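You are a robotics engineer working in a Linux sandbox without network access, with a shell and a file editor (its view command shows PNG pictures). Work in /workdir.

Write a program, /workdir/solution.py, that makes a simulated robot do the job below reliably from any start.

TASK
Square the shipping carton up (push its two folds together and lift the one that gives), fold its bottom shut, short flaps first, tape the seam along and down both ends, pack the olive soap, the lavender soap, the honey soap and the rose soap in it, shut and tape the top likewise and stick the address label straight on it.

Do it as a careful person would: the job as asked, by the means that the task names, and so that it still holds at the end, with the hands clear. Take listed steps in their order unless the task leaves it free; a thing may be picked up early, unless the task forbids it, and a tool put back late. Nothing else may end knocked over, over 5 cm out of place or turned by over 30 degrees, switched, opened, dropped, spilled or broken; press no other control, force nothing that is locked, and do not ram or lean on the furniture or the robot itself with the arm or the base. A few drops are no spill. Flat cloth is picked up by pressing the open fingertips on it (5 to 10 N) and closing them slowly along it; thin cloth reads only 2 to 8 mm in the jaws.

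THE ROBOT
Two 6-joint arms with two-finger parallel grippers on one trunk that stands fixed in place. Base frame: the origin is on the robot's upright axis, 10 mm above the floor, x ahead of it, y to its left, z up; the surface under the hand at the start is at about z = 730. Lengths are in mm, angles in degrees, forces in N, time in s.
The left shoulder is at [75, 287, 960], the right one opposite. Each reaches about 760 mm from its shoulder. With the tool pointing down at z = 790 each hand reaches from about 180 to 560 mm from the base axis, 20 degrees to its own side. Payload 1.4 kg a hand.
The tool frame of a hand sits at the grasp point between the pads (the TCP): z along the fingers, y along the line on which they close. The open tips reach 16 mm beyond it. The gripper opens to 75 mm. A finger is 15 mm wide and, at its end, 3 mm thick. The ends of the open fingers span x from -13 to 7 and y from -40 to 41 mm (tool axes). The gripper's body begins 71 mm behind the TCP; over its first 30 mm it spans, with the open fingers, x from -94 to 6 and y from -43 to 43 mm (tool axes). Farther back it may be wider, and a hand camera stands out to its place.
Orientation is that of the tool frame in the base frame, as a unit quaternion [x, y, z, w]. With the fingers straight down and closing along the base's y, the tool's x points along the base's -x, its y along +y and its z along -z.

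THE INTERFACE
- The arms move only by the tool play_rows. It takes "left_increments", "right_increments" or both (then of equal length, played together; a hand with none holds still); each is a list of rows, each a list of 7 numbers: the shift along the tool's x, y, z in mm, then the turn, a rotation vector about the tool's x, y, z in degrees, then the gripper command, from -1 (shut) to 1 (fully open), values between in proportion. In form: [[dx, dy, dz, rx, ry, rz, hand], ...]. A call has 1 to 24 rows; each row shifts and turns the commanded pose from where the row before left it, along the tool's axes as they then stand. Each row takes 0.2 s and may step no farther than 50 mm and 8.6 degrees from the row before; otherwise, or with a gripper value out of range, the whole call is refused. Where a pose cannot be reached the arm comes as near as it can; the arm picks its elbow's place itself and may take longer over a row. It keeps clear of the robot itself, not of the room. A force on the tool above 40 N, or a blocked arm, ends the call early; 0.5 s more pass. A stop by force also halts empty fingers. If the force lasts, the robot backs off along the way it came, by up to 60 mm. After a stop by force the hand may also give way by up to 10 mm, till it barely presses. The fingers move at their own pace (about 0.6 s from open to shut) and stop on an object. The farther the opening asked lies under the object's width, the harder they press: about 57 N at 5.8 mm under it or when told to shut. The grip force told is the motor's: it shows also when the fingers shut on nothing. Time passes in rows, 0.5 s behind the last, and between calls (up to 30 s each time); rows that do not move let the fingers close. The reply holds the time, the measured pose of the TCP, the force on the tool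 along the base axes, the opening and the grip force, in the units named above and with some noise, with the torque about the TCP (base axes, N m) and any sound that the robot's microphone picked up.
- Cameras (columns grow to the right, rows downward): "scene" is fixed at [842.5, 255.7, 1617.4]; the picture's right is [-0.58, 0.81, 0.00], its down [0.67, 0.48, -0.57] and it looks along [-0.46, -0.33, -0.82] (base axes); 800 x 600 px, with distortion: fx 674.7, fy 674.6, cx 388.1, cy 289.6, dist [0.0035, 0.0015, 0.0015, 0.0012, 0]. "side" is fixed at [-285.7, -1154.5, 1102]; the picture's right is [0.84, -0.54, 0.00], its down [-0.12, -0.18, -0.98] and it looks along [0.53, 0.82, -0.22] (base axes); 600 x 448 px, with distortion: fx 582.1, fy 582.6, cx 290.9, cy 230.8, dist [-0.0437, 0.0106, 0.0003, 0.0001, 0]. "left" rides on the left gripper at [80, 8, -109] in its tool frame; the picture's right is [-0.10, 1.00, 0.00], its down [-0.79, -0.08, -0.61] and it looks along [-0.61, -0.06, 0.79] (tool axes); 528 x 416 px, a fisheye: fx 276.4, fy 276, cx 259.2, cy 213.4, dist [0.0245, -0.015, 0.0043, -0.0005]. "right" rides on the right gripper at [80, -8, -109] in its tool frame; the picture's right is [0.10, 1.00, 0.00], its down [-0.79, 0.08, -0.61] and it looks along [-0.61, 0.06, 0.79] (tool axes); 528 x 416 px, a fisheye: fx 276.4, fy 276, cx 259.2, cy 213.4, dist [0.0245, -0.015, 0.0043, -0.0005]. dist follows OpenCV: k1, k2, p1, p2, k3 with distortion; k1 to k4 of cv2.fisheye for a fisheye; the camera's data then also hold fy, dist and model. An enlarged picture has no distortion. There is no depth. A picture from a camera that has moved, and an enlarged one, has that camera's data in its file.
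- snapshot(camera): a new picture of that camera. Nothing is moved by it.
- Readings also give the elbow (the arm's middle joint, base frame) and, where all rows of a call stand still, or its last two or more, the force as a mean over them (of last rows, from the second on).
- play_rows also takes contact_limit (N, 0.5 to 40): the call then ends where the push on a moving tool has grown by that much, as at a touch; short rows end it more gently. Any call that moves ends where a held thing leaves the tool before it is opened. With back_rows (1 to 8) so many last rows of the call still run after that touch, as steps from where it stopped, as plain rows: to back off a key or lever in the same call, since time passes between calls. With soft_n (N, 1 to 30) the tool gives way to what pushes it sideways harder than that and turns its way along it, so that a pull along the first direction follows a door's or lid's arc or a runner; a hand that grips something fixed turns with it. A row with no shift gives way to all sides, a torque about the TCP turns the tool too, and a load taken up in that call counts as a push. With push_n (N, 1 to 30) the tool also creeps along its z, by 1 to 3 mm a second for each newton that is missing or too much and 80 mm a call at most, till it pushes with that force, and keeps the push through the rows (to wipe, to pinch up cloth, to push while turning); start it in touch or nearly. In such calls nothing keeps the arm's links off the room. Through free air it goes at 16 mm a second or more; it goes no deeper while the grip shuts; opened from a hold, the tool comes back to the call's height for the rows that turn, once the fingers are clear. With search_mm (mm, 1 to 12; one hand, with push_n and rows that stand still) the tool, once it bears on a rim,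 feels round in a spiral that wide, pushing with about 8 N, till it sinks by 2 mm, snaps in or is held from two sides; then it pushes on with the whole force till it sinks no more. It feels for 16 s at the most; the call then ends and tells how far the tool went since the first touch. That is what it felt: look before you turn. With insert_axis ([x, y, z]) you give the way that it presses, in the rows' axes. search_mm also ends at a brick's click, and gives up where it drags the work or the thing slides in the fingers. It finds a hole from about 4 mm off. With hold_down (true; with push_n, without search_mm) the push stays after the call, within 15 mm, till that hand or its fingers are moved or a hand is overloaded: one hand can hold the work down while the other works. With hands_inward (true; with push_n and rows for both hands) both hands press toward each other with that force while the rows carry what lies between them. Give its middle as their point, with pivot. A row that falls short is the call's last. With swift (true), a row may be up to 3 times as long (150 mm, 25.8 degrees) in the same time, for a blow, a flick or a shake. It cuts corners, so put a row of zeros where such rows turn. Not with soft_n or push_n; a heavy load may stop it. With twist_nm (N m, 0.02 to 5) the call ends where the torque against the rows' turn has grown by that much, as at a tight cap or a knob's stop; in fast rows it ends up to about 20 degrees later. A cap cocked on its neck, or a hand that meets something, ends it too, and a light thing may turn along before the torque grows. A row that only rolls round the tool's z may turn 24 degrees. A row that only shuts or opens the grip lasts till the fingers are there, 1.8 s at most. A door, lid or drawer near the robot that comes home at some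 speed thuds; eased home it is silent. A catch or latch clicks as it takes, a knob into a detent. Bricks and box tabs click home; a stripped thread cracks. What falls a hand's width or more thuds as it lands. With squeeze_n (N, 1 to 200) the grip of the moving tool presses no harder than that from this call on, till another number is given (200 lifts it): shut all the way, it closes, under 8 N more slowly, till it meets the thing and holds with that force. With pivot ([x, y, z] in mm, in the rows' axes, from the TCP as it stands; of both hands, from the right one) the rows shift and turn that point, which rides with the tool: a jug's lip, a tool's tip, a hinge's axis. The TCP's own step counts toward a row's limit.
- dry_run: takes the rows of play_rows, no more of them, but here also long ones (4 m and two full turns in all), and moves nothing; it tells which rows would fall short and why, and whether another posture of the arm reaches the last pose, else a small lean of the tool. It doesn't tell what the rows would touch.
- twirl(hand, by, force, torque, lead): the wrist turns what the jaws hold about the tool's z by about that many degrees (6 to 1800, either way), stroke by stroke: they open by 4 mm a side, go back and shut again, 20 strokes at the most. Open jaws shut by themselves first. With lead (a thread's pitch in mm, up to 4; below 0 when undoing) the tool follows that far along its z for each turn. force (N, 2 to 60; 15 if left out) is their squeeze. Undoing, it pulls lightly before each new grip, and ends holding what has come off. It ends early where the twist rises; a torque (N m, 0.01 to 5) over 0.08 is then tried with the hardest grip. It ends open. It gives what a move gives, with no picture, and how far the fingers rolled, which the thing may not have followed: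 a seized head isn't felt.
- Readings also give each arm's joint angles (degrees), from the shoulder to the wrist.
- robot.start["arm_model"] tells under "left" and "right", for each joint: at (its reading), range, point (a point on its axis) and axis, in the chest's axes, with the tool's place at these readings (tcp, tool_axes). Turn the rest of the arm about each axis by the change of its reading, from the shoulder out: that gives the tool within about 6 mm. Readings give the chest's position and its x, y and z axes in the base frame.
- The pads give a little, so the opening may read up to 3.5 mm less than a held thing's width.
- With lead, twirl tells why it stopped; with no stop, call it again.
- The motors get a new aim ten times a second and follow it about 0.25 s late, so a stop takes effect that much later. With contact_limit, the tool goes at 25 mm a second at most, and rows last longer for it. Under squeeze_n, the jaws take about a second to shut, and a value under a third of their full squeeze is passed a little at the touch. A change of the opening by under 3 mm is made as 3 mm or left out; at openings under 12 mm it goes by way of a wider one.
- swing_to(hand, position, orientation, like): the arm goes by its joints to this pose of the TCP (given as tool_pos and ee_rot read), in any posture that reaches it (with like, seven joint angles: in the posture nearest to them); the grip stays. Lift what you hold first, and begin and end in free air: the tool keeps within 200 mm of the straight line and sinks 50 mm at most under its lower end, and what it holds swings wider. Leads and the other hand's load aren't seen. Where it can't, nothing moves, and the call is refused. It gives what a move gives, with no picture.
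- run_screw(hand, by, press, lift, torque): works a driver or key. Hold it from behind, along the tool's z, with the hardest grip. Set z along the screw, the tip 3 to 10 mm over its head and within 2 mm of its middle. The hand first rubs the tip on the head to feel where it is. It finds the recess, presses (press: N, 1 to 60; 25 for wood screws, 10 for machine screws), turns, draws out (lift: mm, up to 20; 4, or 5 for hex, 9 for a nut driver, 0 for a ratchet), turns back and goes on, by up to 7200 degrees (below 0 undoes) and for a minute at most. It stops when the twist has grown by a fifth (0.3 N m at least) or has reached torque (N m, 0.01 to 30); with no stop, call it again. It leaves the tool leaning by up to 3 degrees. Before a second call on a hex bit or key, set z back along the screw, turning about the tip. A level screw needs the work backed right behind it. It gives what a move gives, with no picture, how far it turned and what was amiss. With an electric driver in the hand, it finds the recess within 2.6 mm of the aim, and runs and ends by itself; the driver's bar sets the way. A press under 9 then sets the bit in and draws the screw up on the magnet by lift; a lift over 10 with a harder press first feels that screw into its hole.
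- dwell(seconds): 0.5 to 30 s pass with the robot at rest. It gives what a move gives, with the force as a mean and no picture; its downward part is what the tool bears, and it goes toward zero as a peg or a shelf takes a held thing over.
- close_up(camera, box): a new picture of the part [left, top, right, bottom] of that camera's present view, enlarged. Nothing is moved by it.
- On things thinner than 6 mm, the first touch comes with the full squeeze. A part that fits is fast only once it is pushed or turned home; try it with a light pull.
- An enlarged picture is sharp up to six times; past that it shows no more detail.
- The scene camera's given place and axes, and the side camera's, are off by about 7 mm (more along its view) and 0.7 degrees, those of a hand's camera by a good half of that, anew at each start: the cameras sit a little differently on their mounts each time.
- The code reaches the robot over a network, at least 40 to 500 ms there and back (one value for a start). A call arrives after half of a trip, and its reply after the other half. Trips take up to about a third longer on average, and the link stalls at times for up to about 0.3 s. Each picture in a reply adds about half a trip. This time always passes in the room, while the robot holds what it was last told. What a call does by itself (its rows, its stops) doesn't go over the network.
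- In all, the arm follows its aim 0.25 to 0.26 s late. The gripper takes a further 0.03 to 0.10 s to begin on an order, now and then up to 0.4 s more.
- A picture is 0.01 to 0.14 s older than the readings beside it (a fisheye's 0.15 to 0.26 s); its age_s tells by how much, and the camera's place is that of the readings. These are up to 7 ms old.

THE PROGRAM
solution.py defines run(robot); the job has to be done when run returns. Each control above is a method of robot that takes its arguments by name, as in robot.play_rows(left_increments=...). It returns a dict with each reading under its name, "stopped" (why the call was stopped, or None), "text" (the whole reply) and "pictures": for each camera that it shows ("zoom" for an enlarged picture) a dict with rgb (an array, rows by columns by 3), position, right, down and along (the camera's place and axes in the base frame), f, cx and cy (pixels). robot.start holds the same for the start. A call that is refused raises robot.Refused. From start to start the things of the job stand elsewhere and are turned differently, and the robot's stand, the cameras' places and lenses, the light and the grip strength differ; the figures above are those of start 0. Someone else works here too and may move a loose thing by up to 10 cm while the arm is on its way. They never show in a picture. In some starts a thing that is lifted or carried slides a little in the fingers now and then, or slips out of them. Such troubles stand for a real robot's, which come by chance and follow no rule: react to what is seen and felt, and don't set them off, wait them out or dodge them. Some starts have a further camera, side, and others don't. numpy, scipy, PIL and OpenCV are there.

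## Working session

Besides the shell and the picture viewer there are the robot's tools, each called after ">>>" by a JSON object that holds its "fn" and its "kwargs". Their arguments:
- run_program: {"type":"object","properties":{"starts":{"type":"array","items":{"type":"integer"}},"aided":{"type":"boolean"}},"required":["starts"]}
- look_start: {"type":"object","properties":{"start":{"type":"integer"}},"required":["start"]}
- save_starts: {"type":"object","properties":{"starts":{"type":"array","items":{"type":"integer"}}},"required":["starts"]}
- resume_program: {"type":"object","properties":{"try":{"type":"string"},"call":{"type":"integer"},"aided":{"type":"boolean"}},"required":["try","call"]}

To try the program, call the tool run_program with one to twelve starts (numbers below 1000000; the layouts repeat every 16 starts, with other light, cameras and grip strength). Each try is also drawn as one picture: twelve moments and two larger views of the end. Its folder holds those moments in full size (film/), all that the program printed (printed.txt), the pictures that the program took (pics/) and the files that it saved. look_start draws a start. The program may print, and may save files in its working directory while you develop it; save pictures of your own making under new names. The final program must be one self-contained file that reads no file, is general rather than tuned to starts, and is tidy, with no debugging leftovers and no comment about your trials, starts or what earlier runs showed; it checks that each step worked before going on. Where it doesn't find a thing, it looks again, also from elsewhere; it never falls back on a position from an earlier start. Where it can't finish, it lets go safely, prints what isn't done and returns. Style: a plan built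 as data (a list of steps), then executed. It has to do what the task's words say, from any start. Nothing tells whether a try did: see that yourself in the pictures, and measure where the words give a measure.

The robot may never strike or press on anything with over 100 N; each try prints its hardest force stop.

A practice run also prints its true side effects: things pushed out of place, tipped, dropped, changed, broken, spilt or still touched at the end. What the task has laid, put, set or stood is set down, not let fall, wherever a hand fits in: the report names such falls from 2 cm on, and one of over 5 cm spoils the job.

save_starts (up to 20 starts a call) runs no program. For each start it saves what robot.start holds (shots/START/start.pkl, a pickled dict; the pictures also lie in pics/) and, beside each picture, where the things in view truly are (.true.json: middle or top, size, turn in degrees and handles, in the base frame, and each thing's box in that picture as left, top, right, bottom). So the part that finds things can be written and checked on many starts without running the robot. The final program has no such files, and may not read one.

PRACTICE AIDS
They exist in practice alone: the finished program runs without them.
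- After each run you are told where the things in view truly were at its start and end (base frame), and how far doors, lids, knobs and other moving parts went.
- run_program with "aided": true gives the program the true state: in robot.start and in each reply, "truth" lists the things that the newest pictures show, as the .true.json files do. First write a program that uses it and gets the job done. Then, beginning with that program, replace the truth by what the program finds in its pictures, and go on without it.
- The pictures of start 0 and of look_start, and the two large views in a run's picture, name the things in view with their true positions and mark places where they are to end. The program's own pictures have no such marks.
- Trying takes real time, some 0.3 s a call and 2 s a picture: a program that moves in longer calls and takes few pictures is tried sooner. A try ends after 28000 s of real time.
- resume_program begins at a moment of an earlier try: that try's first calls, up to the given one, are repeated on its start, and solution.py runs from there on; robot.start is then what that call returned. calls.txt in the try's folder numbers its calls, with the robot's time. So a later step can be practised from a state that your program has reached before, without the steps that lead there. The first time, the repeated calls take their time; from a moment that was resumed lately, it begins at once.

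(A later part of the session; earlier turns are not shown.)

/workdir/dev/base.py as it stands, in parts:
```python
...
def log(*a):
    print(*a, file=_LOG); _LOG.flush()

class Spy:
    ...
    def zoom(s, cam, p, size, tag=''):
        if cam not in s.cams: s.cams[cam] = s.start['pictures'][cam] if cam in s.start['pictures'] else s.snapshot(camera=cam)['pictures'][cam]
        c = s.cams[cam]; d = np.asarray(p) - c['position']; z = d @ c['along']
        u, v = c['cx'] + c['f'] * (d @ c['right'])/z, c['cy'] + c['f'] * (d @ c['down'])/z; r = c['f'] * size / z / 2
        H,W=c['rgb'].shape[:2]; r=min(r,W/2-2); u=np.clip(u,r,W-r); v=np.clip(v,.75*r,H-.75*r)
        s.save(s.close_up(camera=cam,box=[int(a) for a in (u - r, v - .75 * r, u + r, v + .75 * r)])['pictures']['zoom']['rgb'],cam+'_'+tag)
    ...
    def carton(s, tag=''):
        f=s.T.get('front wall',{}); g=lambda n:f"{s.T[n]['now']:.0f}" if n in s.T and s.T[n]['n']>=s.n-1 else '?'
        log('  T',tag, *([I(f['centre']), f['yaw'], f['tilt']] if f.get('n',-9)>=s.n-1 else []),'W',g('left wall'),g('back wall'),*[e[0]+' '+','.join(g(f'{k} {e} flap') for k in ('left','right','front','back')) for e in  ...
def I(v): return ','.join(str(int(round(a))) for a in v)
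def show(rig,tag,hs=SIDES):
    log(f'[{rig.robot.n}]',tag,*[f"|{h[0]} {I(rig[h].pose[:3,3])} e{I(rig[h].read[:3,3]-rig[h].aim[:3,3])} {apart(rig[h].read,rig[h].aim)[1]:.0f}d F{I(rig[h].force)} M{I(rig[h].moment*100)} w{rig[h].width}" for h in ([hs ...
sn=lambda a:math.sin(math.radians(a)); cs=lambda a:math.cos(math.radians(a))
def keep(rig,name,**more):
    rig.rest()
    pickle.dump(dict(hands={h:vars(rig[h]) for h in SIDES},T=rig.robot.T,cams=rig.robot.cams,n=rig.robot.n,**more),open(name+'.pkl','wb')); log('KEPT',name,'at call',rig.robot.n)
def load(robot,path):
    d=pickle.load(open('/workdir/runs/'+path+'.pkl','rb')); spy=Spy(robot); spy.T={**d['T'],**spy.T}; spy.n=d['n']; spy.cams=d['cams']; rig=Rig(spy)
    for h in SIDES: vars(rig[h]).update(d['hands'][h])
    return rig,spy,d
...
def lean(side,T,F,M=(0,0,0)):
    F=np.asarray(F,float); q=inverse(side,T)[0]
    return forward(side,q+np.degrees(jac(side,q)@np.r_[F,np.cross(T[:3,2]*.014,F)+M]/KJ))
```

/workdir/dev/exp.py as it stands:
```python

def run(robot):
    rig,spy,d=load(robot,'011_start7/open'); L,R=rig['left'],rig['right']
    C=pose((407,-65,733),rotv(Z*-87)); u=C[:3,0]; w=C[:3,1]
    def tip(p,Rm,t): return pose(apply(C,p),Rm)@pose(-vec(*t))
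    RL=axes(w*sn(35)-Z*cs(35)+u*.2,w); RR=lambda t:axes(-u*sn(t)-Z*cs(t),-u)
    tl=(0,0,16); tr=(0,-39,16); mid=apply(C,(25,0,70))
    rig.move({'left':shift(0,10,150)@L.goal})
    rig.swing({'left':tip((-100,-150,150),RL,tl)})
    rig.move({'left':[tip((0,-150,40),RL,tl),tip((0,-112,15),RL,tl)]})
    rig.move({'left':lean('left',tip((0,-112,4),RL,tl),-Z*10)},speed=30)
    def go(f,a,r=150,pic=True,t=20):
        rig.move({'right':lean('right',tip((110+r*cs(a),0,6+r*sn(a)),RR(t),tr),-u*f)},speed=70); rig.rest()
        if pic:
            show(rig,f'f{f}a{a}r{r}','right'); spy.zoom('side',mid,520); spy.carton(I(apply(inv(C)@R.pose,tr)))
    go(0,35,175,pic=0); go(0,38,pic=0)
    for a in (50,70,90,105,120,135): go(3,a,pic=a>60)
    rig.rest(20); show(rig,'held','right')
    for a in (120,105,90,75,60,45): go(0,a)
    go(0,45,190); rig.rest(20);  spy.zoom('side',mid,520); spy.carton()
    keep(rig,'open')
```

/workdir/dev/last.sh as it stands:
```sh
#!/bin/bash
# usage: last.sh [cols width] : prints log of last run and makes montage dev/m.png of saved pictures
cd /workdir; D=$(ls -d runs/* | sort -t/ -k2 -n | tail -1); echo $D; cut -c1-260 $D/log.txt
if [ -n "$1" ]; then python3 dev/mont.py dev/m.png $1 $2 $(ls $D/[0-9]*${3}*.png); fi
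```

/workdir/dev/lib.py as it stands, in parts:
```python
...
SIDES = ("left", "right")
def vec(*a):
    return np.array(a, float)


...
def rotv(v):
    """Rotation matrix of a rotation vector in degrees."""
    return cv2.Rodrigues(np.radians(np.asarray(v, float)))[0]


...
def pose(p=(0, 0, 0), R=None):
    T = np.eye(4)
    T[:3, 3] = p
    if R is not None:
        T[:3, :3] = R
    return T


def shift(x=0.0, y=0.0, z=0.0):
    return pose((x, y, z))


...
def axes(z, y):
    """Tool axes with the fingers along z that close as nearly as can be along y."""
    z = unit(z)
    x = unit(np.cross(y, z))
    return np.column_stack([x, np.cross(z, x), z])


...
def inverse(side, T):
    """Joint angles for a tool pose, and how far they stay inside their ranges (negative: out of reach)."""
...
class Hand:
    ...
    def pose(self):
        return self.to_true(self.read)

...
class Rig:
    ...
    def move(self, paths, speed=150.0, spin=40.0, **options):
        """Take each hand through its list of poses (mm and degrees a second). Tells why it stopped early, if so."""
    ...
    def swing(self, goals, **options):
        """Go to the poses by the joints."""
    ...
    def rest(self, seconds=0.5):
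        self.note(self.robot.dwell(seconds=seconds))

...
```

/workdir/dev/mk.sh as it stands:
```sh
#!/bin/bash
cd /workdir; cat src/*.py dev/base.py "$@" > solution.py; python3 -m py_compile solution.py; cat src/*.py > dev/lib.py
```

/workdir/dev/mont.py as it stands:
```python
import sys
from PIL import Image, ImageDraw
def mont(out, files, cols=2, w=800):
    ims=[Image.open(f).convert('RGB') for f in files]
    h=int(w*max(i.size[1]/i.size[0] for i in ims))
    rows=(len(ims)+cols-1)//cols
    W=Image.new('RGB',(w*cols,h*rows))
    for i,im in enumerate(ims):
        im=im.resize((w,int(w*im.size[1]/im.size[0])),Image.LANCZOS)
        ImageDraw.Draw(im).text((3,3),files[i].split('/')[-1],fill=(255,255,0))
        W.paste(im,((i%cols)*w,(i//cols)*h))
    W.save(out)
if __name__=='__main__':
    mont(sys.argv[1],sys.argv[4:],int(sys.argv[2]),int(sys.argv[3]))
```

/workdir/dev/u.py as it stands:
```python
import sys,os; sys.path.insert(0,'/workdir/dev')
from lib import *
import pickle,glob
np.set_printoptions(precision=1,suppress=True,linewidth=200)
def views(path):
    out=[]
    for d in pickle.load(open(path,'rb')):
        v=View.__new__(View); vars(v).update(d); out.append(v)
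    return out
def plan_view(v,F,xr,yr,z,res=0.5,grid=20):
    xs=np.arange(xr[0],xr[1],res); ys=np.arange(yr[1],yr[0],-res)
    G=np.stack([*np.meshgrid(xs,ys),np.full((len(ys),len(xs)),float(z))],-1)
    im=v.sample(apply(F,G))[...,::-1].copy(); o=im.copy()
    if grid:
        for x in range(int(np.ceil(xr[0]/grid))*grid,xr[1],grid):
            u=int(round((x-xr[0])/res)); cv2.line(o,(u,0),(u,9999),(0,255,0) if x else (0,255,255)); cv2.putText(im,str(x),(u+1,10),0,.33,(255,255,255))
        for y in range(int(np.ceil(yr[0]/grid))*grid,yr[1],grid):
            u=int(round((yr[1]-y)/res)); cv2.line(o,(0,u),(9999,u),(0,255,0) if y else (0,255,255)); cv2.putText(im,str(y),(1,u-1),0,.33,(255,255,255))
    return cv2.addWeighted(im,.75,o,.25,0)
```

>>> {"fn": "resume_program", "kwargs": {"try": "011_start7", "call": 120, "aided": true}}

```text
start 7: the program ran to its end; ended at 268 s after 50 calls; force stops 0; side effects: so carton front bottom is still touched; picture: runs/012_start7/film.png
truly, at the start (base frame, mm): shipping carton middle [412.0, -76.0, 735.0], turned -89.0 degrees; olive soap middle [323.0, 152.0, 750.0], turned 177.0 degrees; shipping carton inside top [372.0, -76.0, 812.0], turned -89.0 degrees; lavender soap middle [348.0, 287.0, 750.0], turned -26.0 degrees; honey soap middle [444.0, 115.0, 750.0], turned -3.0 degrees; rose soap middle [493.0, 283.0, 750.0], turned -161.0 degrees; address label middle [551.0, 151.0, 808.0], turned -89.0 degrees; shipping carton left bottom flap middle [331.0, -42.0, 742.0], turned to 0.0 degrees (shut 90.0, open 0.0); shipping carton front bottom flap middle [328.0, -77.0, 735.0], turned to 0.0 degrees (shut 90.0, open 0.0); shipping carton left wall middle [411.0, -41.0, 742.0], turned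 to 2.0 degrees (shut 90.0, open 0.0); shipping carton back bottom flap middle [330.0, -227.0, 744.0], turned to 0.0 degrees (shut 90.0, open 0.0); shipping carton left top flap middle [491.0, -39.0, 742.0], turned to 0.0 degrees (shut 90.0, open 0.0); label feeder middle [589.0, 152.0, 771.0], turned -89.0 degrees; shipping carton back wall middle [414.0, -226.0, 744.0], turned to 178.0 degrees (shut 90.0, open 0.0); shipping carton front top flap middle [496.0, -74.0, 735.0], turned to 0.0 degrees (shut 90.0, open 0.0); shipping carton right bottom flap middle [335.0, -262.0, 738.0], turned to -0.0 degrees (shut 90.0, open 0.0)
truly, at the end (base frame, mm): shipping carton middle [409.0, -64.0, 735.0], turned -87.0 degrees; olive soap middle [323.0, 152.0, 750.0], turned 177.0 degrees; shipping carton inside top [370.0, -66.0, 812.0], turned -87.0 degrees; lavender soap middle [348.0, 287.0, 750.0], turned -26.0 degrees; honey soap middle [444.0, 115.0, 750.0], turned -3.0 degrees; rose soap middle [493.0, 283.0, 750.0], turned -161.0 degrees; address label middle [551.0, 151.0, 808.0], turned -89.0 degrees; shipping carton front bottom flap middle [326.0, -68.0, 735.0], turned to -0.0 degrees (shut 90.0, open 0.0); shipping carton left bottom flap middle [326.0, 6.0, 803.0], turned to 0.0 degrees (shut 90.0, open 0.0); shipping carton right wall middle [416.0, -214.0, 801.0], turned to 59.4 degrees (shut 90.0, open 0.0); shipping carton right top flap middle [496.0, -210.0, 801.0], turned to -0.0 degrees (shut 90.0, open 0.0); shipping carton back wall middle [413.0, -140.0, 868.0], turned to 120.6 degrees (shut 90.0, open 0.0); shipping carton right bottom flap middle [336.0, -217.0, 801.0], turned to -0.0 degrees (shut 90.0, open 0.0); shipping carton left wall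 middle [406.0, 10.0, 803.0], turned to 59.4 degrees (shut 90.0, open 0.0); shipping carton back top flap middle [496.0, -136.0, 869.0], turned to -0.9 degrees (shut 90.0, open 0.0); shipping carton back bottom flap middle [329.0, -144.0, 868.0], turned to 0.0 degrees (shut 90.0, open 0.0)
truly, parts that move: shipping carton left bottom flap turns from 90 (shut) to 0 (open) degrees: 0 at the start, 0 to 0 on the way, 0 at the end; shipping carton front bottom flap turns from 90 (shut) to 0 (open) degrees: 0 at the start, 0 to 0 on the way, -0 at the end; shipping carton left wall turns from 90 (shut) to 0 (open) degrees: 2 at the start, 2 to 135 on the way, 59.4 at the end; shipping carton back bottom flap turns from 90 (shut) to 0 (open) degrees: 0 at the start, 0 to 0 on the way, 0 at the end; shipping carton left top flap turns from 90 (shut) to 0 (open) degrees: 0 at the start, 0 to 4.1 on the way, 1.4 at the end; shipping carton back wall turns from 90 (shut) to 0 (open) degrees: 178 at the start, 45 to 178 on the way, 120.6 at the end; shipping carton front top flap turns from 90 (shut) to 0 (open) degrees: 0 at the start, 0 to 0 on the way, 0 at the end; shipping carton right bottom flap turns from 90 (shut) to 0 (open) degrees: -0 at the start, -0 to -0 on the way, -0 at the end
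```

```bash
cd /workdir && dev/last.sh 5 300
```

```text
runs/012_start7
[132] f3a70r150 |r 415,-186,906 e1,-2,-6 1d F0,0,-1 M-3,1,6 w74.9
  T 151,1,143 409,-64,735 -87.0 0 W 77 103 b 0,-0,-0,0 t ?,-0,?,0
[135] f3a90r150 |r 413,-135,918 e1,-2,-3 1d F1,-1,0 M-3,1,0 w74.9
  T 100,2,156 409,-64,735 -87.0 0 W 96 84 b 0,-0,-0,0 t ?,-0,?,0
[138] f3a105r150 |r 411,-95,915 e1,-2,-2 1d F-3,-2,0 M-8,1,2 w74.9
  T 61,3,152 409,-64,735 -87.0 0 W 107 73 b 0,-0,-0,0 t ?,-0,?,0
[141] f3a120r150 |r 410,-57,900 e0,1,-2 1d F-2,-2,0 M-4,2,4 w74.9
  T 22,3,137 409,-64,735 -87.0 0 W 121 59 b 0,-0,-0,0 t ?,-0,?,0
[144] f3a135r150 |r 409,-27,876 e1,-2,-2 1d F3,-1,5 M-24,2,-1 w74.9
  T -7,4,114 409,-64,735 -87.0 0 W 135 45 b 0,-0,-0,0 t ?,-0,?,-1
[146] held |r 409,-27,876 e1,-2,-2 1d F3,-1,5 M-22,5,5 w74.9
[148] f0a120r150 |r 411,-59,898 e3,10,1 2d F3,3,4 M-8,3,-1 w74.9
  T 25,4,136 409,-64,735 -87.0 0 W 122 58 b 0,-0,-0,0 t ?,-0,?,-1
[151] f0a105r150 |r 412,-96,914 e2,9,2 2d F3,3,7 M-15,-2,3 w74.5
  T 62,3,152 409,-64,735 -87.0 0 W 106 74 b 0,-0,-0,0 t ?,-0,?,-1
[154] f0a90r150 |r 413,-137,920 e2,6,3 2d F3,1,9 M-23,-1,1 w74.9
  T 103,2,158 409,-64,735 -87.0 0 W 90 90 b 0,-0,-0,0 t ?,-0,?,-1
[157] f0a75r150 |r 413,-181,912 e0,2,0 0d F2,0,3 M-8,0,1 w74.9
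  T 148,0,151 409,-64,735 -87.0 0 W 71 109 b 0,-0,-0,0 t ?,-0,?,-1
[160] f0a60r150 |r 415,-218,897 e0,1,-1 1d F0,0,1 M3,5,-3 w74.9
  T 185,0,136 409,-64,735 -87.0 0 W 58 122 b 0,-0,-0,0 t ?,-0,?,-1
[163] f0a45r150 |r 416,-249,874 e-1,1,1 1d F0,0,2 M1,6,-2 w74.9
  T 216,-1,113 409,-64,735 -87.0 0 W 44 136 b 0,-0,-0,0 t ?,-0,?,-1
[166] f0a45r190 |r 419,-277,901 e1,1,-1 1d F-1,0,-1 M-2,-3,0 w74.9
  T 244,1,140 409,-64,735 -87.0 0 W 59 121 b 0,-0,-0,0 t ?,-0,?,-1
  T  409,-64,735 -87.0 0 W 59 121 b 0,-0,-0,0 t ?,-0,?,-1
KEPT open at call 170
```

View /workdir/dev/m.png

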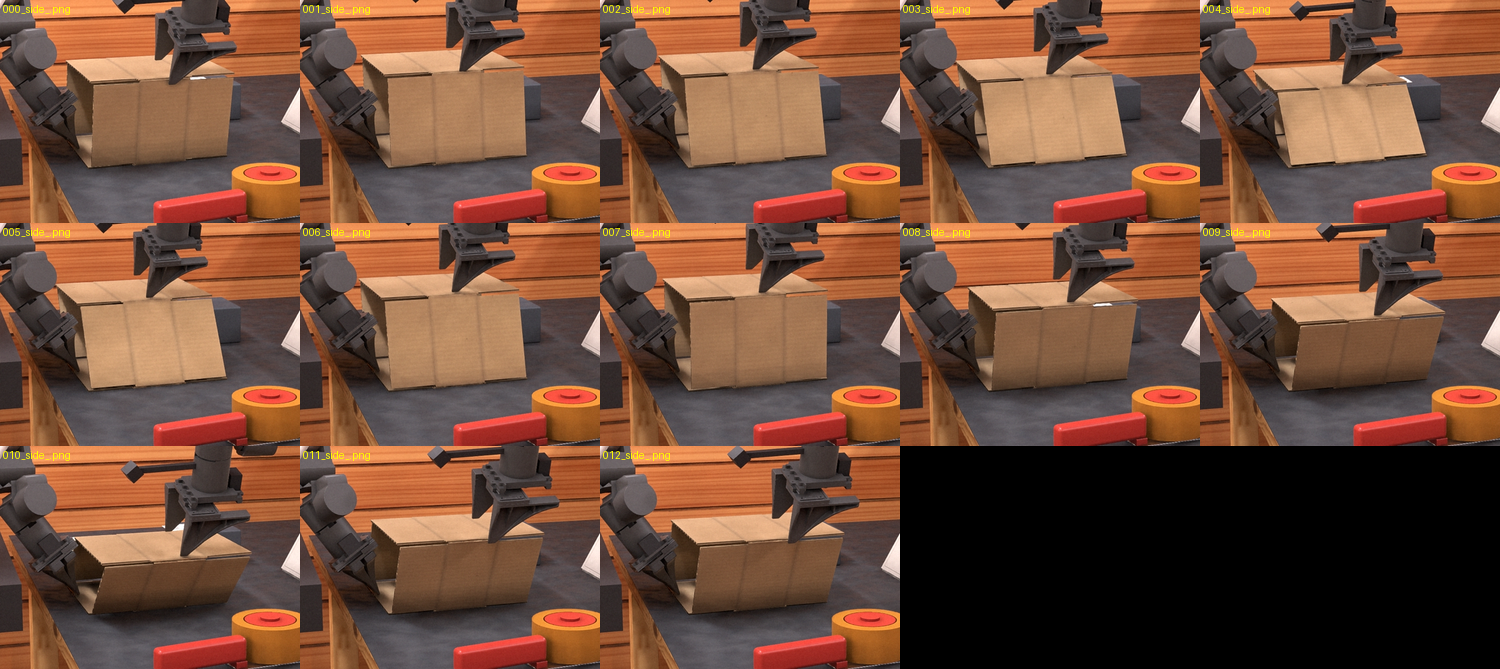

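```bash
cd /workdir && python3 - <<'EOF'
s=open('dev/exp.py').read()
i=s.index("    go(0,35,175,pic=0)")
s=s[:i]+'''    now=48
    for A in (75,90,105,120,135,145):
        go(0,now-10,185,pic=0); go(0,now-8,150,pic=0)
        rig.move({'right':[lean('right',tip((112+150*cs(a),0,4+150*sn(a)),RR(20),tr),-u*2) for a in np.linspace(now,A,8)]},speed=80); rig.rest()
        show(rig,f'A{A}','right'); spy.zoom('side',mid,520); spy.carton('at')
        rig.move({'right':tip((112+150*cs(A),0,200),RR(20),tr)}); rig.rest(); spy.zoom('side',mid,520); spy.carton('free'); now=spy.T['left wall']['now']
        if now>84: break
    rig.rest(25);  spy.zoom('side',mid,520); spy.carton()
    keep(rig,'open')
'''
open('dev/exp.py','w').write(s)
EOF
dev/mk.sh dev/exp.py
```

```text
(no output)
```

>>> {"fn": "resume_program", "kwargs": {"try": "011_start7", "call": 120, "aided": true}}

```text
start 7: the program ran to its end; ended at 282 s after 57 calls; force stops 0; side effects: so carton front bottom is still touched; picture: runs/013_start7/film.png
truly, at the start (base frame, mm): shipping carton middle [412.0, -76.0, 735.0], turned -89.0 degrees; olive soap middle [323.0, 152.0, 750.0], turned 177.0 degrees; shipping carton inside top [372.0, -76.0, 812.0], turned -89.0 degrees; lavender soap middle [348.0, 287.0, 750.0], turned -26.0 degrees; honey soap middle [444.0, 115.0, 750.0], turned -3.0 degrees; rose soap middle [493.0, 283.0, 750.0], turned -161.0 degrees; address label middle [551.0, 151.0, 808.0], turned -89.0 degrees; shipping carton left bottom flap middle [331.0, -42.0, 742.0], turned to 0.0 degrees (shut 90.0, open 0.0); shipping carton front bottom flap middle [328.0, -77.0, 735.0], turned to 0.0 degrees (shut 90.0, open 0.0); shipping carton left wall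 middle [411.0, -41.0, 742.0], turned to 2.0 degrees (shut 90.0, open 0.0); shipping carton back bottom flap middle [330.0, -227.0, 744.0], turned to 0.0 degrees (shut 90.0, open 0.0); shipping carton left top flap middle [491.0, -39.0, 742.0], turned to 0.0 degrees (shut 90.0, open 0.0); label feeder middle [589.0, 152.0, 771.0], turned -89.0 degrees; shipping carton back wall middle [414.0, -226.0, 744.0], turned to 178.0 degrees (shut 90.0, open 0.0); shipping carton front top flap middle [496.0, -74.0, 735.0], turned to 0.0 degrees (shut 90.0, open 0.0); shipping carton right bottom flap middle [335.0, -262.0, 738.0], turned to -0.0 degrees (shut 90.0, open 0.0)
truly, at the end (base frame, mm): shipping carton middle [410.0, -64.0, 735.0], turned -87.0 degrees; olive soap middle [323.0, 152.0, 750.0], turned 177.0 degrees; shipping carton inside top [370.0, -66.0, 812.0], turned -87.0 degrees; lavender soap middle [348.0, 287.0, 750.0], turned -26.0 degrees; honey soap middle [444.0, 115.0, 750.0], turned -3.0 degrees; rose soap middle [493.0, 283.0, 750.0], turned -161.0 degrees; address label middle [551.0, 151.0, 808.0], turned -89.0 degrees; shipping carton front bottom flap middle [326.0, -68.0, 735.0], turned to -0.0 degrees (shut 90.0, open 0.0); shipping carton back wall middle [410.0, -76.0, 888.0], turned to 94.7 degrees (shut 90.0, open 0.0); shipping carton back top flap middle [494.0, -72.0, 889.0], turned to -0.9 degrees (shut 90.0, open 0.0); shipping carton back bottom flap middle [327.0, -80.0, 888.0], turned to 0.0 degrees (shut 90.0, open 0.0); shipping carton left bottom flap middle [325.0, 38.0, 812.0], turned to 0.0 degrees (shut 90.0, open 0.0); shipping carton right bottom flap middle [335.0, -185.0, 812.0], turned to -0.0 degrees (shut 90.0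, open 0.0); shipping carton left wall middle [405.0, 42.0, 812.0], turned to 85.3 degrees (shut 90.0, open 0.0); shipping carton left top flap middle [485.0, 44.0, 812.0], turned to 1.2 degrees (shut 90.0, open 0.0); shipping carton right wall middle [415.0, -182.0, 812.0], turned to 85.3 degrees (shut 90.0, open 0.0)
truly, parts that move: shipping carton left bottom flap turns from 90 (shut) to 0 (open) degrees: 0 at the start, 0 to 0 on the way, 0 at the end; shipping carton front bottom flap turns from 90 (shut) to 0 (open) degrees: 0 at the start, -0.1 to 0.2 on the way, -0 at the end; shipping carton left wall turns from 90 (shut) to 0 (open) degrees: 2 at the start, 2 to 135 on the way, 85.3 at the end; shipping carton back bottom flap turns from 90 (shut) to 0 (open) degrees: 0 at the start, 0 to 0 on the way, 0 at the end; shipping carton left top flap turns from 90 (shut) to 0 (open) degrees: 0 at the start, 0 to 1.4 on the way, 1.2 at the end; shipping carton back wall turns from 90 (shut) to 0 (open) degrees: 178 at the start, 45 to 178 on the way, 94.7 at the end; shipping carton front top flap turns from 90 (shut) to 0 (open) degrees: 0 at the start, 0 to 0 on the way, 0 at the end; shipping carton right bottom flap turns from 90 (shut) to 0 (open) degrees: -0 at the start, -0 to -0 on the way, -0 at the end
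```

```bash
cd /workdir && dev/last.sh
```

```text
runs/013_start7
[130] A75 |r 414,-179,908 e1,-2,-5 1d F1,-1,-1 M-1,-5,2 w74.9
  T at 409,-64,735 -88.0 0 W 80 100 b 0,-0,0,0 t ?,-0,?,0
  T free 409,-64,735 -88.0 0 W 48 132 b 0,-0,-0,0 t ?,-0,?,0
[140] A90 |r 411,-141,915 e-1,-3,-3 1d F-2,-2,-1 M2,0,0 w74.9
  T at 409,-64,735 -88.0 0 W 95 85 b 0,-0,-0,0 t ?,-0,?,0
  T free 409,-64,735 -88.0 0 W 48 132 b 0,-0,-0,0 t ?,-0,?,0
[150] A105 |r 408,-102,909 e-2,-3,-3 1d F-3,-2,0 M-7,2,3 w74.9
  T at 409,-64,735 -88.0 0 W 109 71 b 0,-0,-0,0 t ?,-0,?,0
  T free 409,-64,735 -88.0 0 W 54 126 b 0,-0,-0,0 t 1,?,?,0
[160] A120 |r 406,-66,896 e-2,-3,-2 1d F-3,-2,1 M-4,5,3 w74.9
  T at 409,-64,735 -88.0 0 W 123 57 b 0,-0,-0,0 t ?,-0,?,0
  T free 409,-64,735 -88.0 0 W 68 112 b 0,-0,-0,0 t 1,?,?,0
[170] A135 |r 405,-39,874 e-2,-7,0 2d F0,-5,10 M-44,-3,5 w74.9
  T at 410,-64,735 -87.0 0 W 135 45 b 0,-0,-0,0 t ?,-0,?,-1
  T free 410,-64,735 -87.0 0 W 85 95 b 0,-0,-0,0 t 1,?,?,-1
  T  410,-64,735 -87.0 0 W 85 95 b 0,-0,-0,0 t 1,?,?,-1
KEPT open at call 177
```

```bash
cd /workdir
cat > dev/exp.py <<'EOF'

def tip(p,Rm,t=(0,0,16)): return pose(p,Rm)@pose(-vec(*t))
def clasp(M,pitch,gap,q5=52):
    """M: frame at carton middle, x along the long axis to the right"""
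    u,w=M[:3,0],M[:3,1]; d=w*sn(pitch)+Z*cs(pitch); out={}
    for h,s in (('left',1),('right',-1)):
        z=d*cs(q5)+s*u*sn(q5); x=s*u*cs(q5)-d*sn(q5)
        out[h]=tip(M[:3,3]-s*u*(114+gap),axes(z,np.cross(z,x)),(6,0,16))
    return out
def roll(rig,M,h0,h1,p0,p1,f=5,lift=160):
    spy=rig.robot; u=M[:3,0]; sg={'left':1,'right':-1}; mid=M[:3,3]+Z*120
    at=lambda h,p,g:clasp(shift(0,0,h)@M,p,g)
    for h in SIDES: rig[h].opening=65
    for st in [(h0+90,p0,25),(h0,p0,0),(lift,p1,0),(h1,p1,0)]: log(st,[(I(inverse(h,T)[0]),int(inverse(h,T)[1])) for h,T in at(*st).items()])
    rig.swing(at(h0+120,160,50)); rig.move(at(h0+40,p0,25)); rig.move(at(h0,p0,12)); rig.rest(); show(rig,'pre'); spy.zoom('side',mid,600)
    press=lambda P:{h:lean(h,T,u*sg[h]*f) for h,T in P.items()}
    rig.move(press(at(h0,p0,0)),speed=30); rig.rest(); show(rig,'sq'); spy.zoom('side',mid,600); spy.carton()
    for h,p in [(lift-30,p0),(lift,(p0+p1)/2),(lift,p1),(h1-1,p1)]:
        steps=[press(at(a,b,0)) for a,b in np.linspace((h0,p0),(h,p),7)[1:]]; h0,p0=h,p
        rig.move({k:[s[k] for s in steps] for k in SIDES},speed=80,spin=25); rig.rest(); show(rig,f'h{h}p{p}'); spy.zoom('side',mid,600); spy.carton()
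    rig.move(at(h1,p1,25),speed=50); rig.rest(); spy.zoom('side',mid,600); spy.carton()
def run(robot):
    rig,spy,d=load(robot,'013_start7/open'); L,R=rig['left'],rig['right']
    rig.move({'left':[shift(-30,0,40)@L.goal,shift(-30,100,230)@L.goal],'right':shift(0,-250,30)@R.goal})
    roll(rig,pose((410,-70,733),rotv(Z*-87)),79,121,120,210)
    keep(rig,'up')
EOF
dev/mk.sh dev/exp.py
```

```text
(no output)
```

>>> {"fn": "resume_program", "kwargs": {"try": "013_start7", "call": 177, "aided": true}}

```text
start 7: the program ran to its end; ended at 322 s after 25 calls; force stops 0; side effects: none; picture: runs/014_start7/film.png
truly, at the start (base frame, mm): shipping carton middle [412.0, -76.0, 735.0], turned -89.0 degrees; olive soap middle [323.0, 152.0, 750.0], turned 177.0 degrees; shipping carton inside top [372.0, -76.0, 812.0], turned -89.0 degrees; lavender soap middle [348.0, 287.0, 750.0], turned -26.0 degrees; honey soap middle [444.0, 115.0, 750.0], turned -3.0 degrees; rose soap middle [493.0, 283.0, 750.0], turned -161.0 degrees; address label middle [551.0, 151.0, 808.0], turned -89.0 degrees; shipping carton left bottom flap middle [331.0, -42.0, 742.0], turned to 0.0 degrees (shut 90.0, open 0.0); shipping carton front bottom flap middle [328.0, -77.0, 735.0], turned to 0.0 degrees (shut 90.0, open 0.0); shipping carton left wall middle [411.0, -41.0, 742.0], turned to 2.0 degrees (shut 90.0, open 0.0); shipping carton back bottom flap middle [330.0, -227.0, 744.0], turned to 0.0 degrees (shut 90.0, open 0.0); shipping carton left top flap middle [491.0, -39.0, 742.0], turned to 0.0 degrees (shut 90.0, open 0.0); label feeder middle [589.0, 152.0, 771.0], turned -89.0 degrees; shipping carton back wall middle [414.0, -226.0, 744.0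], turned to 178.0 degrees (shut 90.0, open 0.0); shipping carton front top flap middle [496.0, -74.0, 735.0], turned to 0.0 degrees (shut 90.0, open 0.0); shipping carton right bottom flap middle [335.0, -262.0, 738.0], turned to -0.0 degrees (shut 90.0, open 0.0)
truly, at the end (base frame, mm): shipping carton middle [395.0, -54.0, 735.0], turned -85.0 degrees; olive soap middle [321.0, 148.0, 750.0], turned 174.0 degrees; shipping carton inside top [356.0, -58.0, 812.0], turned -85.0 degrees; lavender soap middle [348.0, 287.0, 750.0], turned -26.0 degrees; honey soap middle [444.0, 115.0, 750.0], turned -3.0 degrees; rose soap middle [493.0, 283.0, 750.0], turned -161.0 degrees; address label middle [551.0, 151.0, 808.0], turned -89.0 degrees; shipping carton left wall middle [386.0, 51.0, 812.0], turned to 85.3 degrees (shut 90.0, open 0.0); shipping carton right wall middle [406.0, -171.0, 812.0], turned to 85.3 degrees (shut 90.0, open 0.0); shipping carton left top flap middle [466.0, 58.0, 812.0], turned to 1.3 degrees (shut 90.0, open 0.0); shipping carton right top flap middle [485.0, -164.0, 812.0], turned to 1.3 degrees (shut 90.0, open 0.0); shipping carton right bottom flap middle [326.0, -178.0, 812.0], turned to -0.0 degrees (shut 90.0, open 0.0); shipping carton left bottom flap middle [306.0, 44.0, 812.0], turned to 0.0 degrees (shut 90.0, open 0.0); shipping carton back wall middle [396.0, -66.0, 888.0], turned to 94.7 degrees (shut 90.0, open 0.0); shipping carton back top flap middle [480.0, -59.0, 889.0], turned to -0.8 degrees (shut 90.0, open 0.0); shipping carton back bottom flap middle [313.0, -73.0, 888.0], turned to 0.1 degrees (shut 90.0, open 0.0)
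truly, parts that move: shipping carton left bottom flap turns from 90 (shut) to 0 (open) degrees: 0 at the start, 0 to 0 on the way, 0 at the end; shipping carton front bottom flap turns from 90 (shut) to 0 (open) degrees: 0 at the start, -0.1 to 0.2 on the way, -0 at the end; shipping carton left wall turns from 90 (shut) to 0 (open) degrees: 2 at the start, 2 to 135 on the way, 85.3 at the end; shipping carton back bottom flap turns from 90 (shut) to 0 (open) degrees: 0 at the start, 0 to 0.1 on the way, 0.1 at the end; shipping carton left top flap turns from 90 (shut) to 0 (open) degrees: 0 at the start, 0 to 3.2 on the way, 1.3 at the end; shipping carton back wall turns from 90 (shut) to 0 (open) degrees: 178 at the start, 45 to 178 on the way, 94.7 at the end; shipping carton front top flap turns from 90 (shut) to 0 (open) degrees: 0 at the start, 0 to 0 on the way, 0 at the end; shipping carton right bottom flap turns from 90 (shut) to 0 (open) degrees: -0 at the start, -0 to -0 on the way, -0 at the end
```

```bash
cd /workdir && dev/last.sh 4 380
```

```text
runs/014_start7
(169, 120, 25) [('-13,23,151,-60,-38,-100', 18), ('-16,23,136,-18,67,66', 21)]
(79, 120, 0) [('-17,51,145,-84,-34,-102', 4), ('-11,45,138,-49,64,74', 24)]
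(160, 210, 0) [('-12,38,99,52,-57,-115', 3), ('-8,52,78,90,46,76', -2)]
(121, 210, 0) [('-12,43,101,46,-57,-115', 3), ('-8,56,80,85,46,76', 3)]
[182] pre |l 399,70,818 e1,-2,4 2d F0,2,5 M32,13,-9 w64.4 |r 411,-212,815 e-2,0,1 1d F0,-1,2 M-1,-1,0 w65.2
[185] sq |l 394,55,820 e2,1,0 1d F0,6,0 M12,0,-10 w64.4 |r 409,-199,816 e4,-4,-2 2d F1,-7,1 M-4,8,5 w65.2
  T  404,-61,735 -81.0 0 W 88 92 b 0,-0,?,0 t 1,-0,?,-1
[188] h130p120 |l 395,57,866 e2,3,-5 1d F0,3,-2 M9,-4,-2 w64.8 |r 407,-198,865 e2,-3,-4 2d F1,-3,-2 M-8,-3,-2 w65.2
  T  399,-59,740 -84.0 3 W 90 90 b 0,-0,?,0 t 1,-0,?,-1
[191] h160p165.0 |l 400,57,900 e0,2,-5 1d F-1,4,-1 M3,-7,-13 w64.4 |r 411,-198,899 e-1,-4,-5 2d F-2,-4,0 M-4,-1,15 w65.2
  T  397,-58,735 -86.0 0 W 88 92 b 0,-0,?,0 t 1,-0,?,-1
[194] h160p210 |l 410,54,909 e3,-1,5 2d F-1,1,3 M-1,-7,1 w64.4 |r 425,-193,909 e1,2,9 3d F-3,-2,7 M-2,-24,-3 w64.8
  T  395,-55,736 -86.0 1 W 86 94 b 0,-0,?,0 t 1,0,?,-1
[197] h120p210 |l 414,53,902 e7,-2,38 11d F-4,16,18 M20,-36,39 w63.4 |r 428,-194,900 e6,0,37 10d F-10,-19,30 M-24,-125,-25 w62.6
  T  395,-55,737 -85.0 3 W 85 95 b 0,-0,?,0 t 3,5,?,-1
  T  395,-54,735 -85.0 0 W 85 95 b 0,-0,?,0 t 1,1,?,-1
KEPT up at call 202
```

View /workdir/dev/m.png

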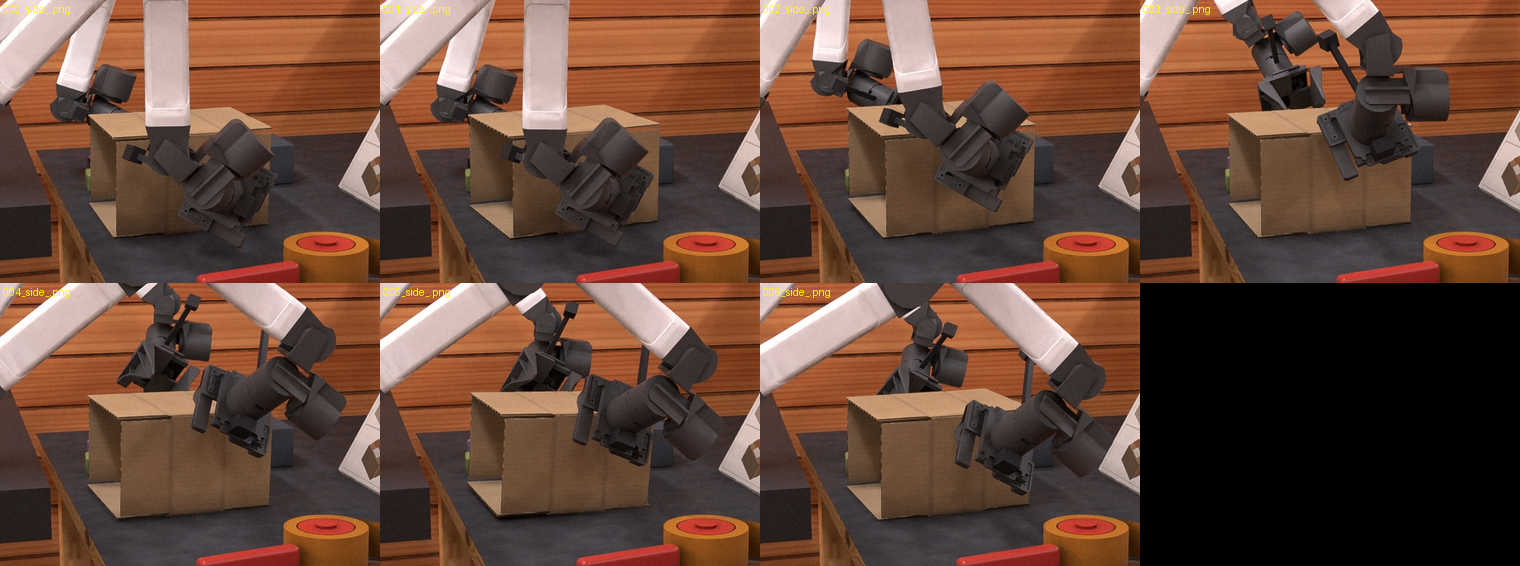

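```bash
cd /workdir && cat dev/map.py && python3 - <<'EOF'
import json,glob
for s in range(16):
    T={}
    for f in glob.glob(f'shots/{s}/pics/*.true.json'):
        for t in json.load(open(f))['things']: T[t['name']]=t
    o=[]
    for n in ['shipping carton','olive soap','honey soap','lavender soap','rose soap','address label','red tape gun']:
        if n in T: t=T[n]; o.append(f"{n.split()[0][:3]} {t['centre'][0]:.0f},{t['centre'][1]:.0f},{t.get('yaw',0):.0f}")
    print(s,' | '.join(o))
EOF
cd dev && python3 map.py; ls -t *.png | head -2
```

```text
import sys; sys.path.insert(0,'/workdir/src')
from a_kin import *
import pickle
tiles=[]
for i in range(16):
    d=pickle.load(open(f'/workdir/shots/{i}/start.pkl','rb')); p=d['pictures']['scene']
    xs=np.arange(1000,0,-3.333); ys=np.arange(500,-833,-3.333)
    G=np.stack([*np.meshgrid(xs,ys,indexing='ij'),np.full((len(xs),len(ys)),740.)],-1)-p['position']
    z=G@p['along']; u=p['cx']+p['f']*(G@p['right'])/z; v=p['cy']+p['f']*(G@p['down'])/z
    im=cv2.remap(p['rgb'],u.astype('f'),v.astype('f'),cv2.INTER_LINEAR)[:300,:400,::-1].copy()
    for x in (200,400,600,800): cv2.line(im,(0,int((1000-x)*.3)),(400,int((1000-x)*.3)),(0,160,0))
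    for y in (300,0,-300,-600): cv2.line(im,(int((500-y)*.3),0),(int((500-y)*.3),300),(0,160,0) if y else (0,255,255))
    cv2.putText(im,str(i),(5,20),0,.7,(255,255,255),2)
    tiles.append(im)
cv2.imwrite('/workdir/dev/m.png',np.vstack([np.hstack(tiles[k:k+4]) for k in range(0,16,4)]))
0 shi 339,-184,-44 | oli 295,46,-157 | hon 444,40,-55 | lav 471,208,-164 | ros 320,248,90 | add 560,27,-119
1 shi 369,-261,-77 | oli 380,-52,-85 | hon 490,-16,-8 | lav 382,39,-7 | ros 453,138,-119 | add 627,-72,-121
2 shi 495,-113,-82 | oli 378,62,11 | hon 502,80,4 | lav 336,229,-124 | ros 489,169,10 | add 604,130,-82
3 oli 543,121,179 | hon 420,-49,175 | lav 307,-134,-113 | ros 399,103,24 | add 560,-14,-110
4 shi 359,-79,-89 | oli 266,109,4 | hon 393,88,168 | lav 244,250,-32 | ros 474,269,86 | add 498,149,-89
5 shi 401,-272,-91 | oli 611,-16,19 | hon 386,126,-104 | lav 478,59,-28 | ros 430,-64,-99 | add 609,-186,-88
6 shi 485,-192,-54 | oli 400,18,35 | hon 545,196,-164 | lav 531,22,-22 | ros 573,100,-12 | add 650,-15,-88
7 shi 412,-76,-89 | oli 323,152,177 | hon 444,115,-3 | lav 348,287,-26 | ros 493,283,-161 | add 551,151,-89
8 shi 393,-225,-97 | oli 328,-25,-4 | hon 452,-41,-11 | lav 314,105,53 | ros 459,60,-23 | add 564,-20,-97
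9 oli 471,233,-67 | hon 432,400,10 | lav 287,339,-73 | ros 332,203,-107 | add 553,299,-77
10 oli 323,4,177 | hon 459,-22,159 | lav 365,193,164 | ros 482,115,111 | add 583,9,-120
11 shi 442,-265,-53 | oli 426,-40,149 | hon 569,176,146 | lav 389,200,-176 | ros 340,56,-107 | add 612,9,-130
12 oli 591,196,173 | hon 568,60,77 | lav 419,137,16 | ros 496,291,67 | add 704,11,-95
13 shi 392,-241,-9 | oli 334,-3,-22 | hon 448,-3,-97 | lav 289,152,-20 | ros 529,157,97 | add 555,-39,-71
14 shi 264,-144,-117 | oli 309,34,154 | hon 448,-31,-17 | lav 445,166,-27 | ros 511,50,-135 | add 611,55,-121
15 shi 371,-282,-12 | oli 279,-11,-34 | hon 473,-40,-30 | lav 301,153,93 | ros 486,67,-26 | add 592,-61,-75
m.png
m2.png
```

View /workdir/dev/m.png

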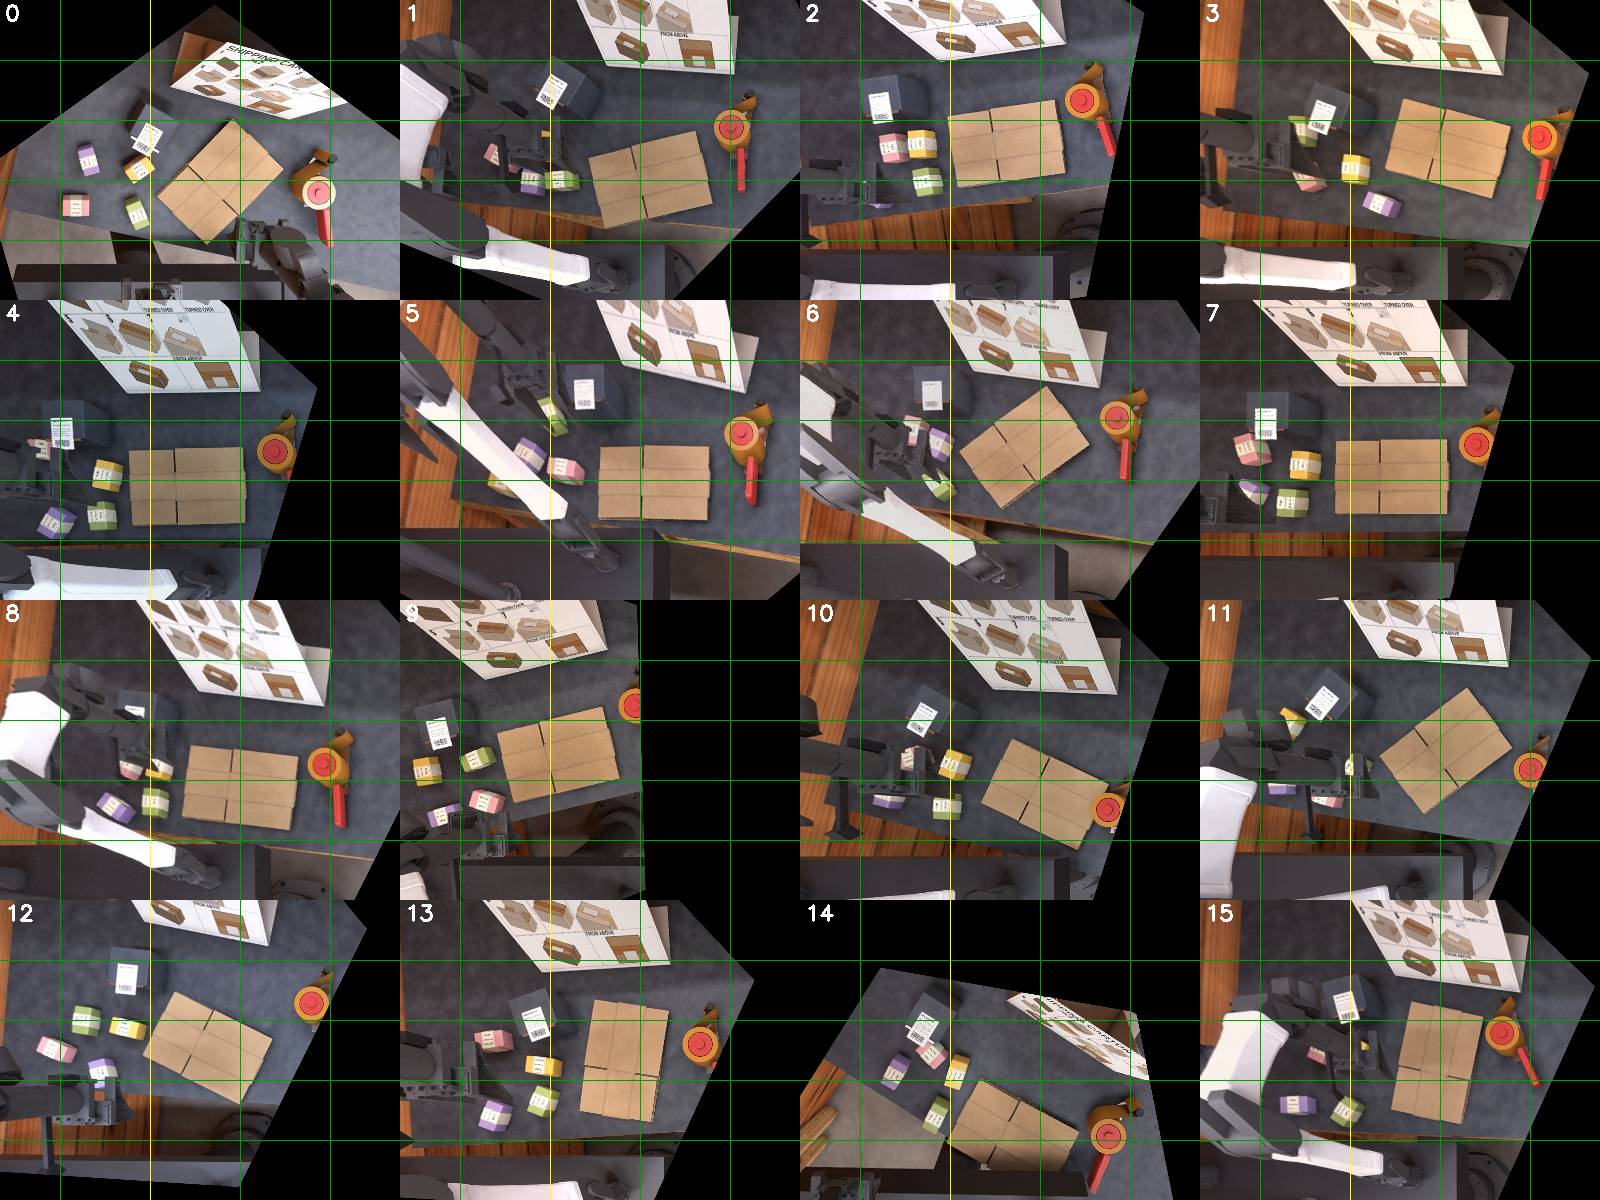

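```bash
cd /workdir
cat > dev/t.py <<'EOF'
from u import *
sn=lambda a:math.sin(math.radians(a)); cs=lambda a:math.cos(math.radians(a))
def tip(p,Rm,t=(0,0,16)): return pose(p,Rm)@pose(-vec(*t))
def one(h,M,half,pitch,q5,flip):
    u,w=M[:3,0],M[:3,1]; d=w*sn(pitch)+Z*cs(pitch); s=1 if h=='left' else -1
    z=d*cs(q5)+s*u*sn(q5); x=flip*(s*u*cs(q5)-d*sn(q5))
    return inverse(h,tip(M[:3,3]-s*u*half,axes(z,np.cross(z,x))))[1]
for half,h0,h1 in ((114,90,121),(79,120,114),(79,114,45)):
  print('half',half,h0,h1)
  for y in (50,-50,-150,-250):
    row=[]
    for x in (330,400,470,540):
        best=[]
        for yaw in (-120,-110,-100,-90,-80):
            r=[max((min(one(h,pose((x,y,740+z),rotv(Z*yaw)),half,p+dp,q5,f) for z,dp in ((h0,0),(165,45),(h1,90))),p,q5*f) for p in range(95,140,5) for q5,f in ((45,1),(55,1),(65,1),(65,-1))) for h in SIDES]
            best.append((int(min(r)[0]),yaw,r[0][1:],r[1][1:]))
        row.append(str(max(best)).replace(' ',''))
    print(y,*row)
EOF
cd dev && python3 t.py
```

```text
half 114 90 121
50 (11,-80,(135,65),(125,65)) (19,-80,(130,65),(110,65)) (19,-80,(125,65),(100,65)) (13,-90,(95,65),(105,55))
-50 (11,-100,(125,65),(135,65)) (19,-100,(110,65),(130,65)) (19,-100,(100,65),(125,65)) (13,-90,(105,55),(95,65))
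-150 (15,-100,(130,-65),(120,55)) (16,-100,(125,-65),(110,55)) (11,-100,(105,-65),(105,55)) (-6,-90,(105,-65),(95,45))
-250 (15,-120,(95,65),(120,55)) (9,-100,(120,-65),(100,45)) (4,-100,(95,-65),(100,45)) (-32,-100,(95,65),(95,45))
half 79 120 114
50 (11,-90,(135,65),(135,-65)) (17,-90,(120,65),(125,-65)) (19,-90,(110,65),(120,-65)) (15,-90,(100,65),(105,-65))
-50 (11,-90,(135,-65),(135,65)) (17,-80,(135,-65),(105,55)) (19,-90,(120,-65),(110,65)) (15,-90,(105,-65),(100,65))
-150 (13,-90,(135,-65),(115,55)) (20,-100,(120,-65),(115,55)) (14,-100,(105,-65),(110,55)) (4,-90,(100,-65),(95,45))
-250 (13,-110,(115,-65),(120,55)) (13,-100,(115,-65),(105,45)) (6,-100,(95,-65),(100,45)) (-28,-90,(95,-65),(95,45))
half 79 114 45
50 (11,-90,(135,65),(135,-65)) (17,-100,(110,55),(135,-65)) (19,-90,(115,55),(120,-65)) (15,-90,(100,65),(105,-65))
-50 (11,-90,(135,-65),(135,65)) (17,-80,(135,-65),(110,55)) (19,-90,(120,-65),(115,55)) (15,-90,(105,-65),(100,65))
-150 (17,-80,(135,-65),(115,45)) (20,-90,(125,-65),(110,45)) (16,-90,(120,-65),(105,45)) (9,-90,(100,-65),(95,45))
-250 (17,-100,(125,-65),(120,45)) (17,-100,(115,-65),(110,45)) (11,-90,(110,-65),(95,45)) (-25,-90,(95,-65),(95,45))
```

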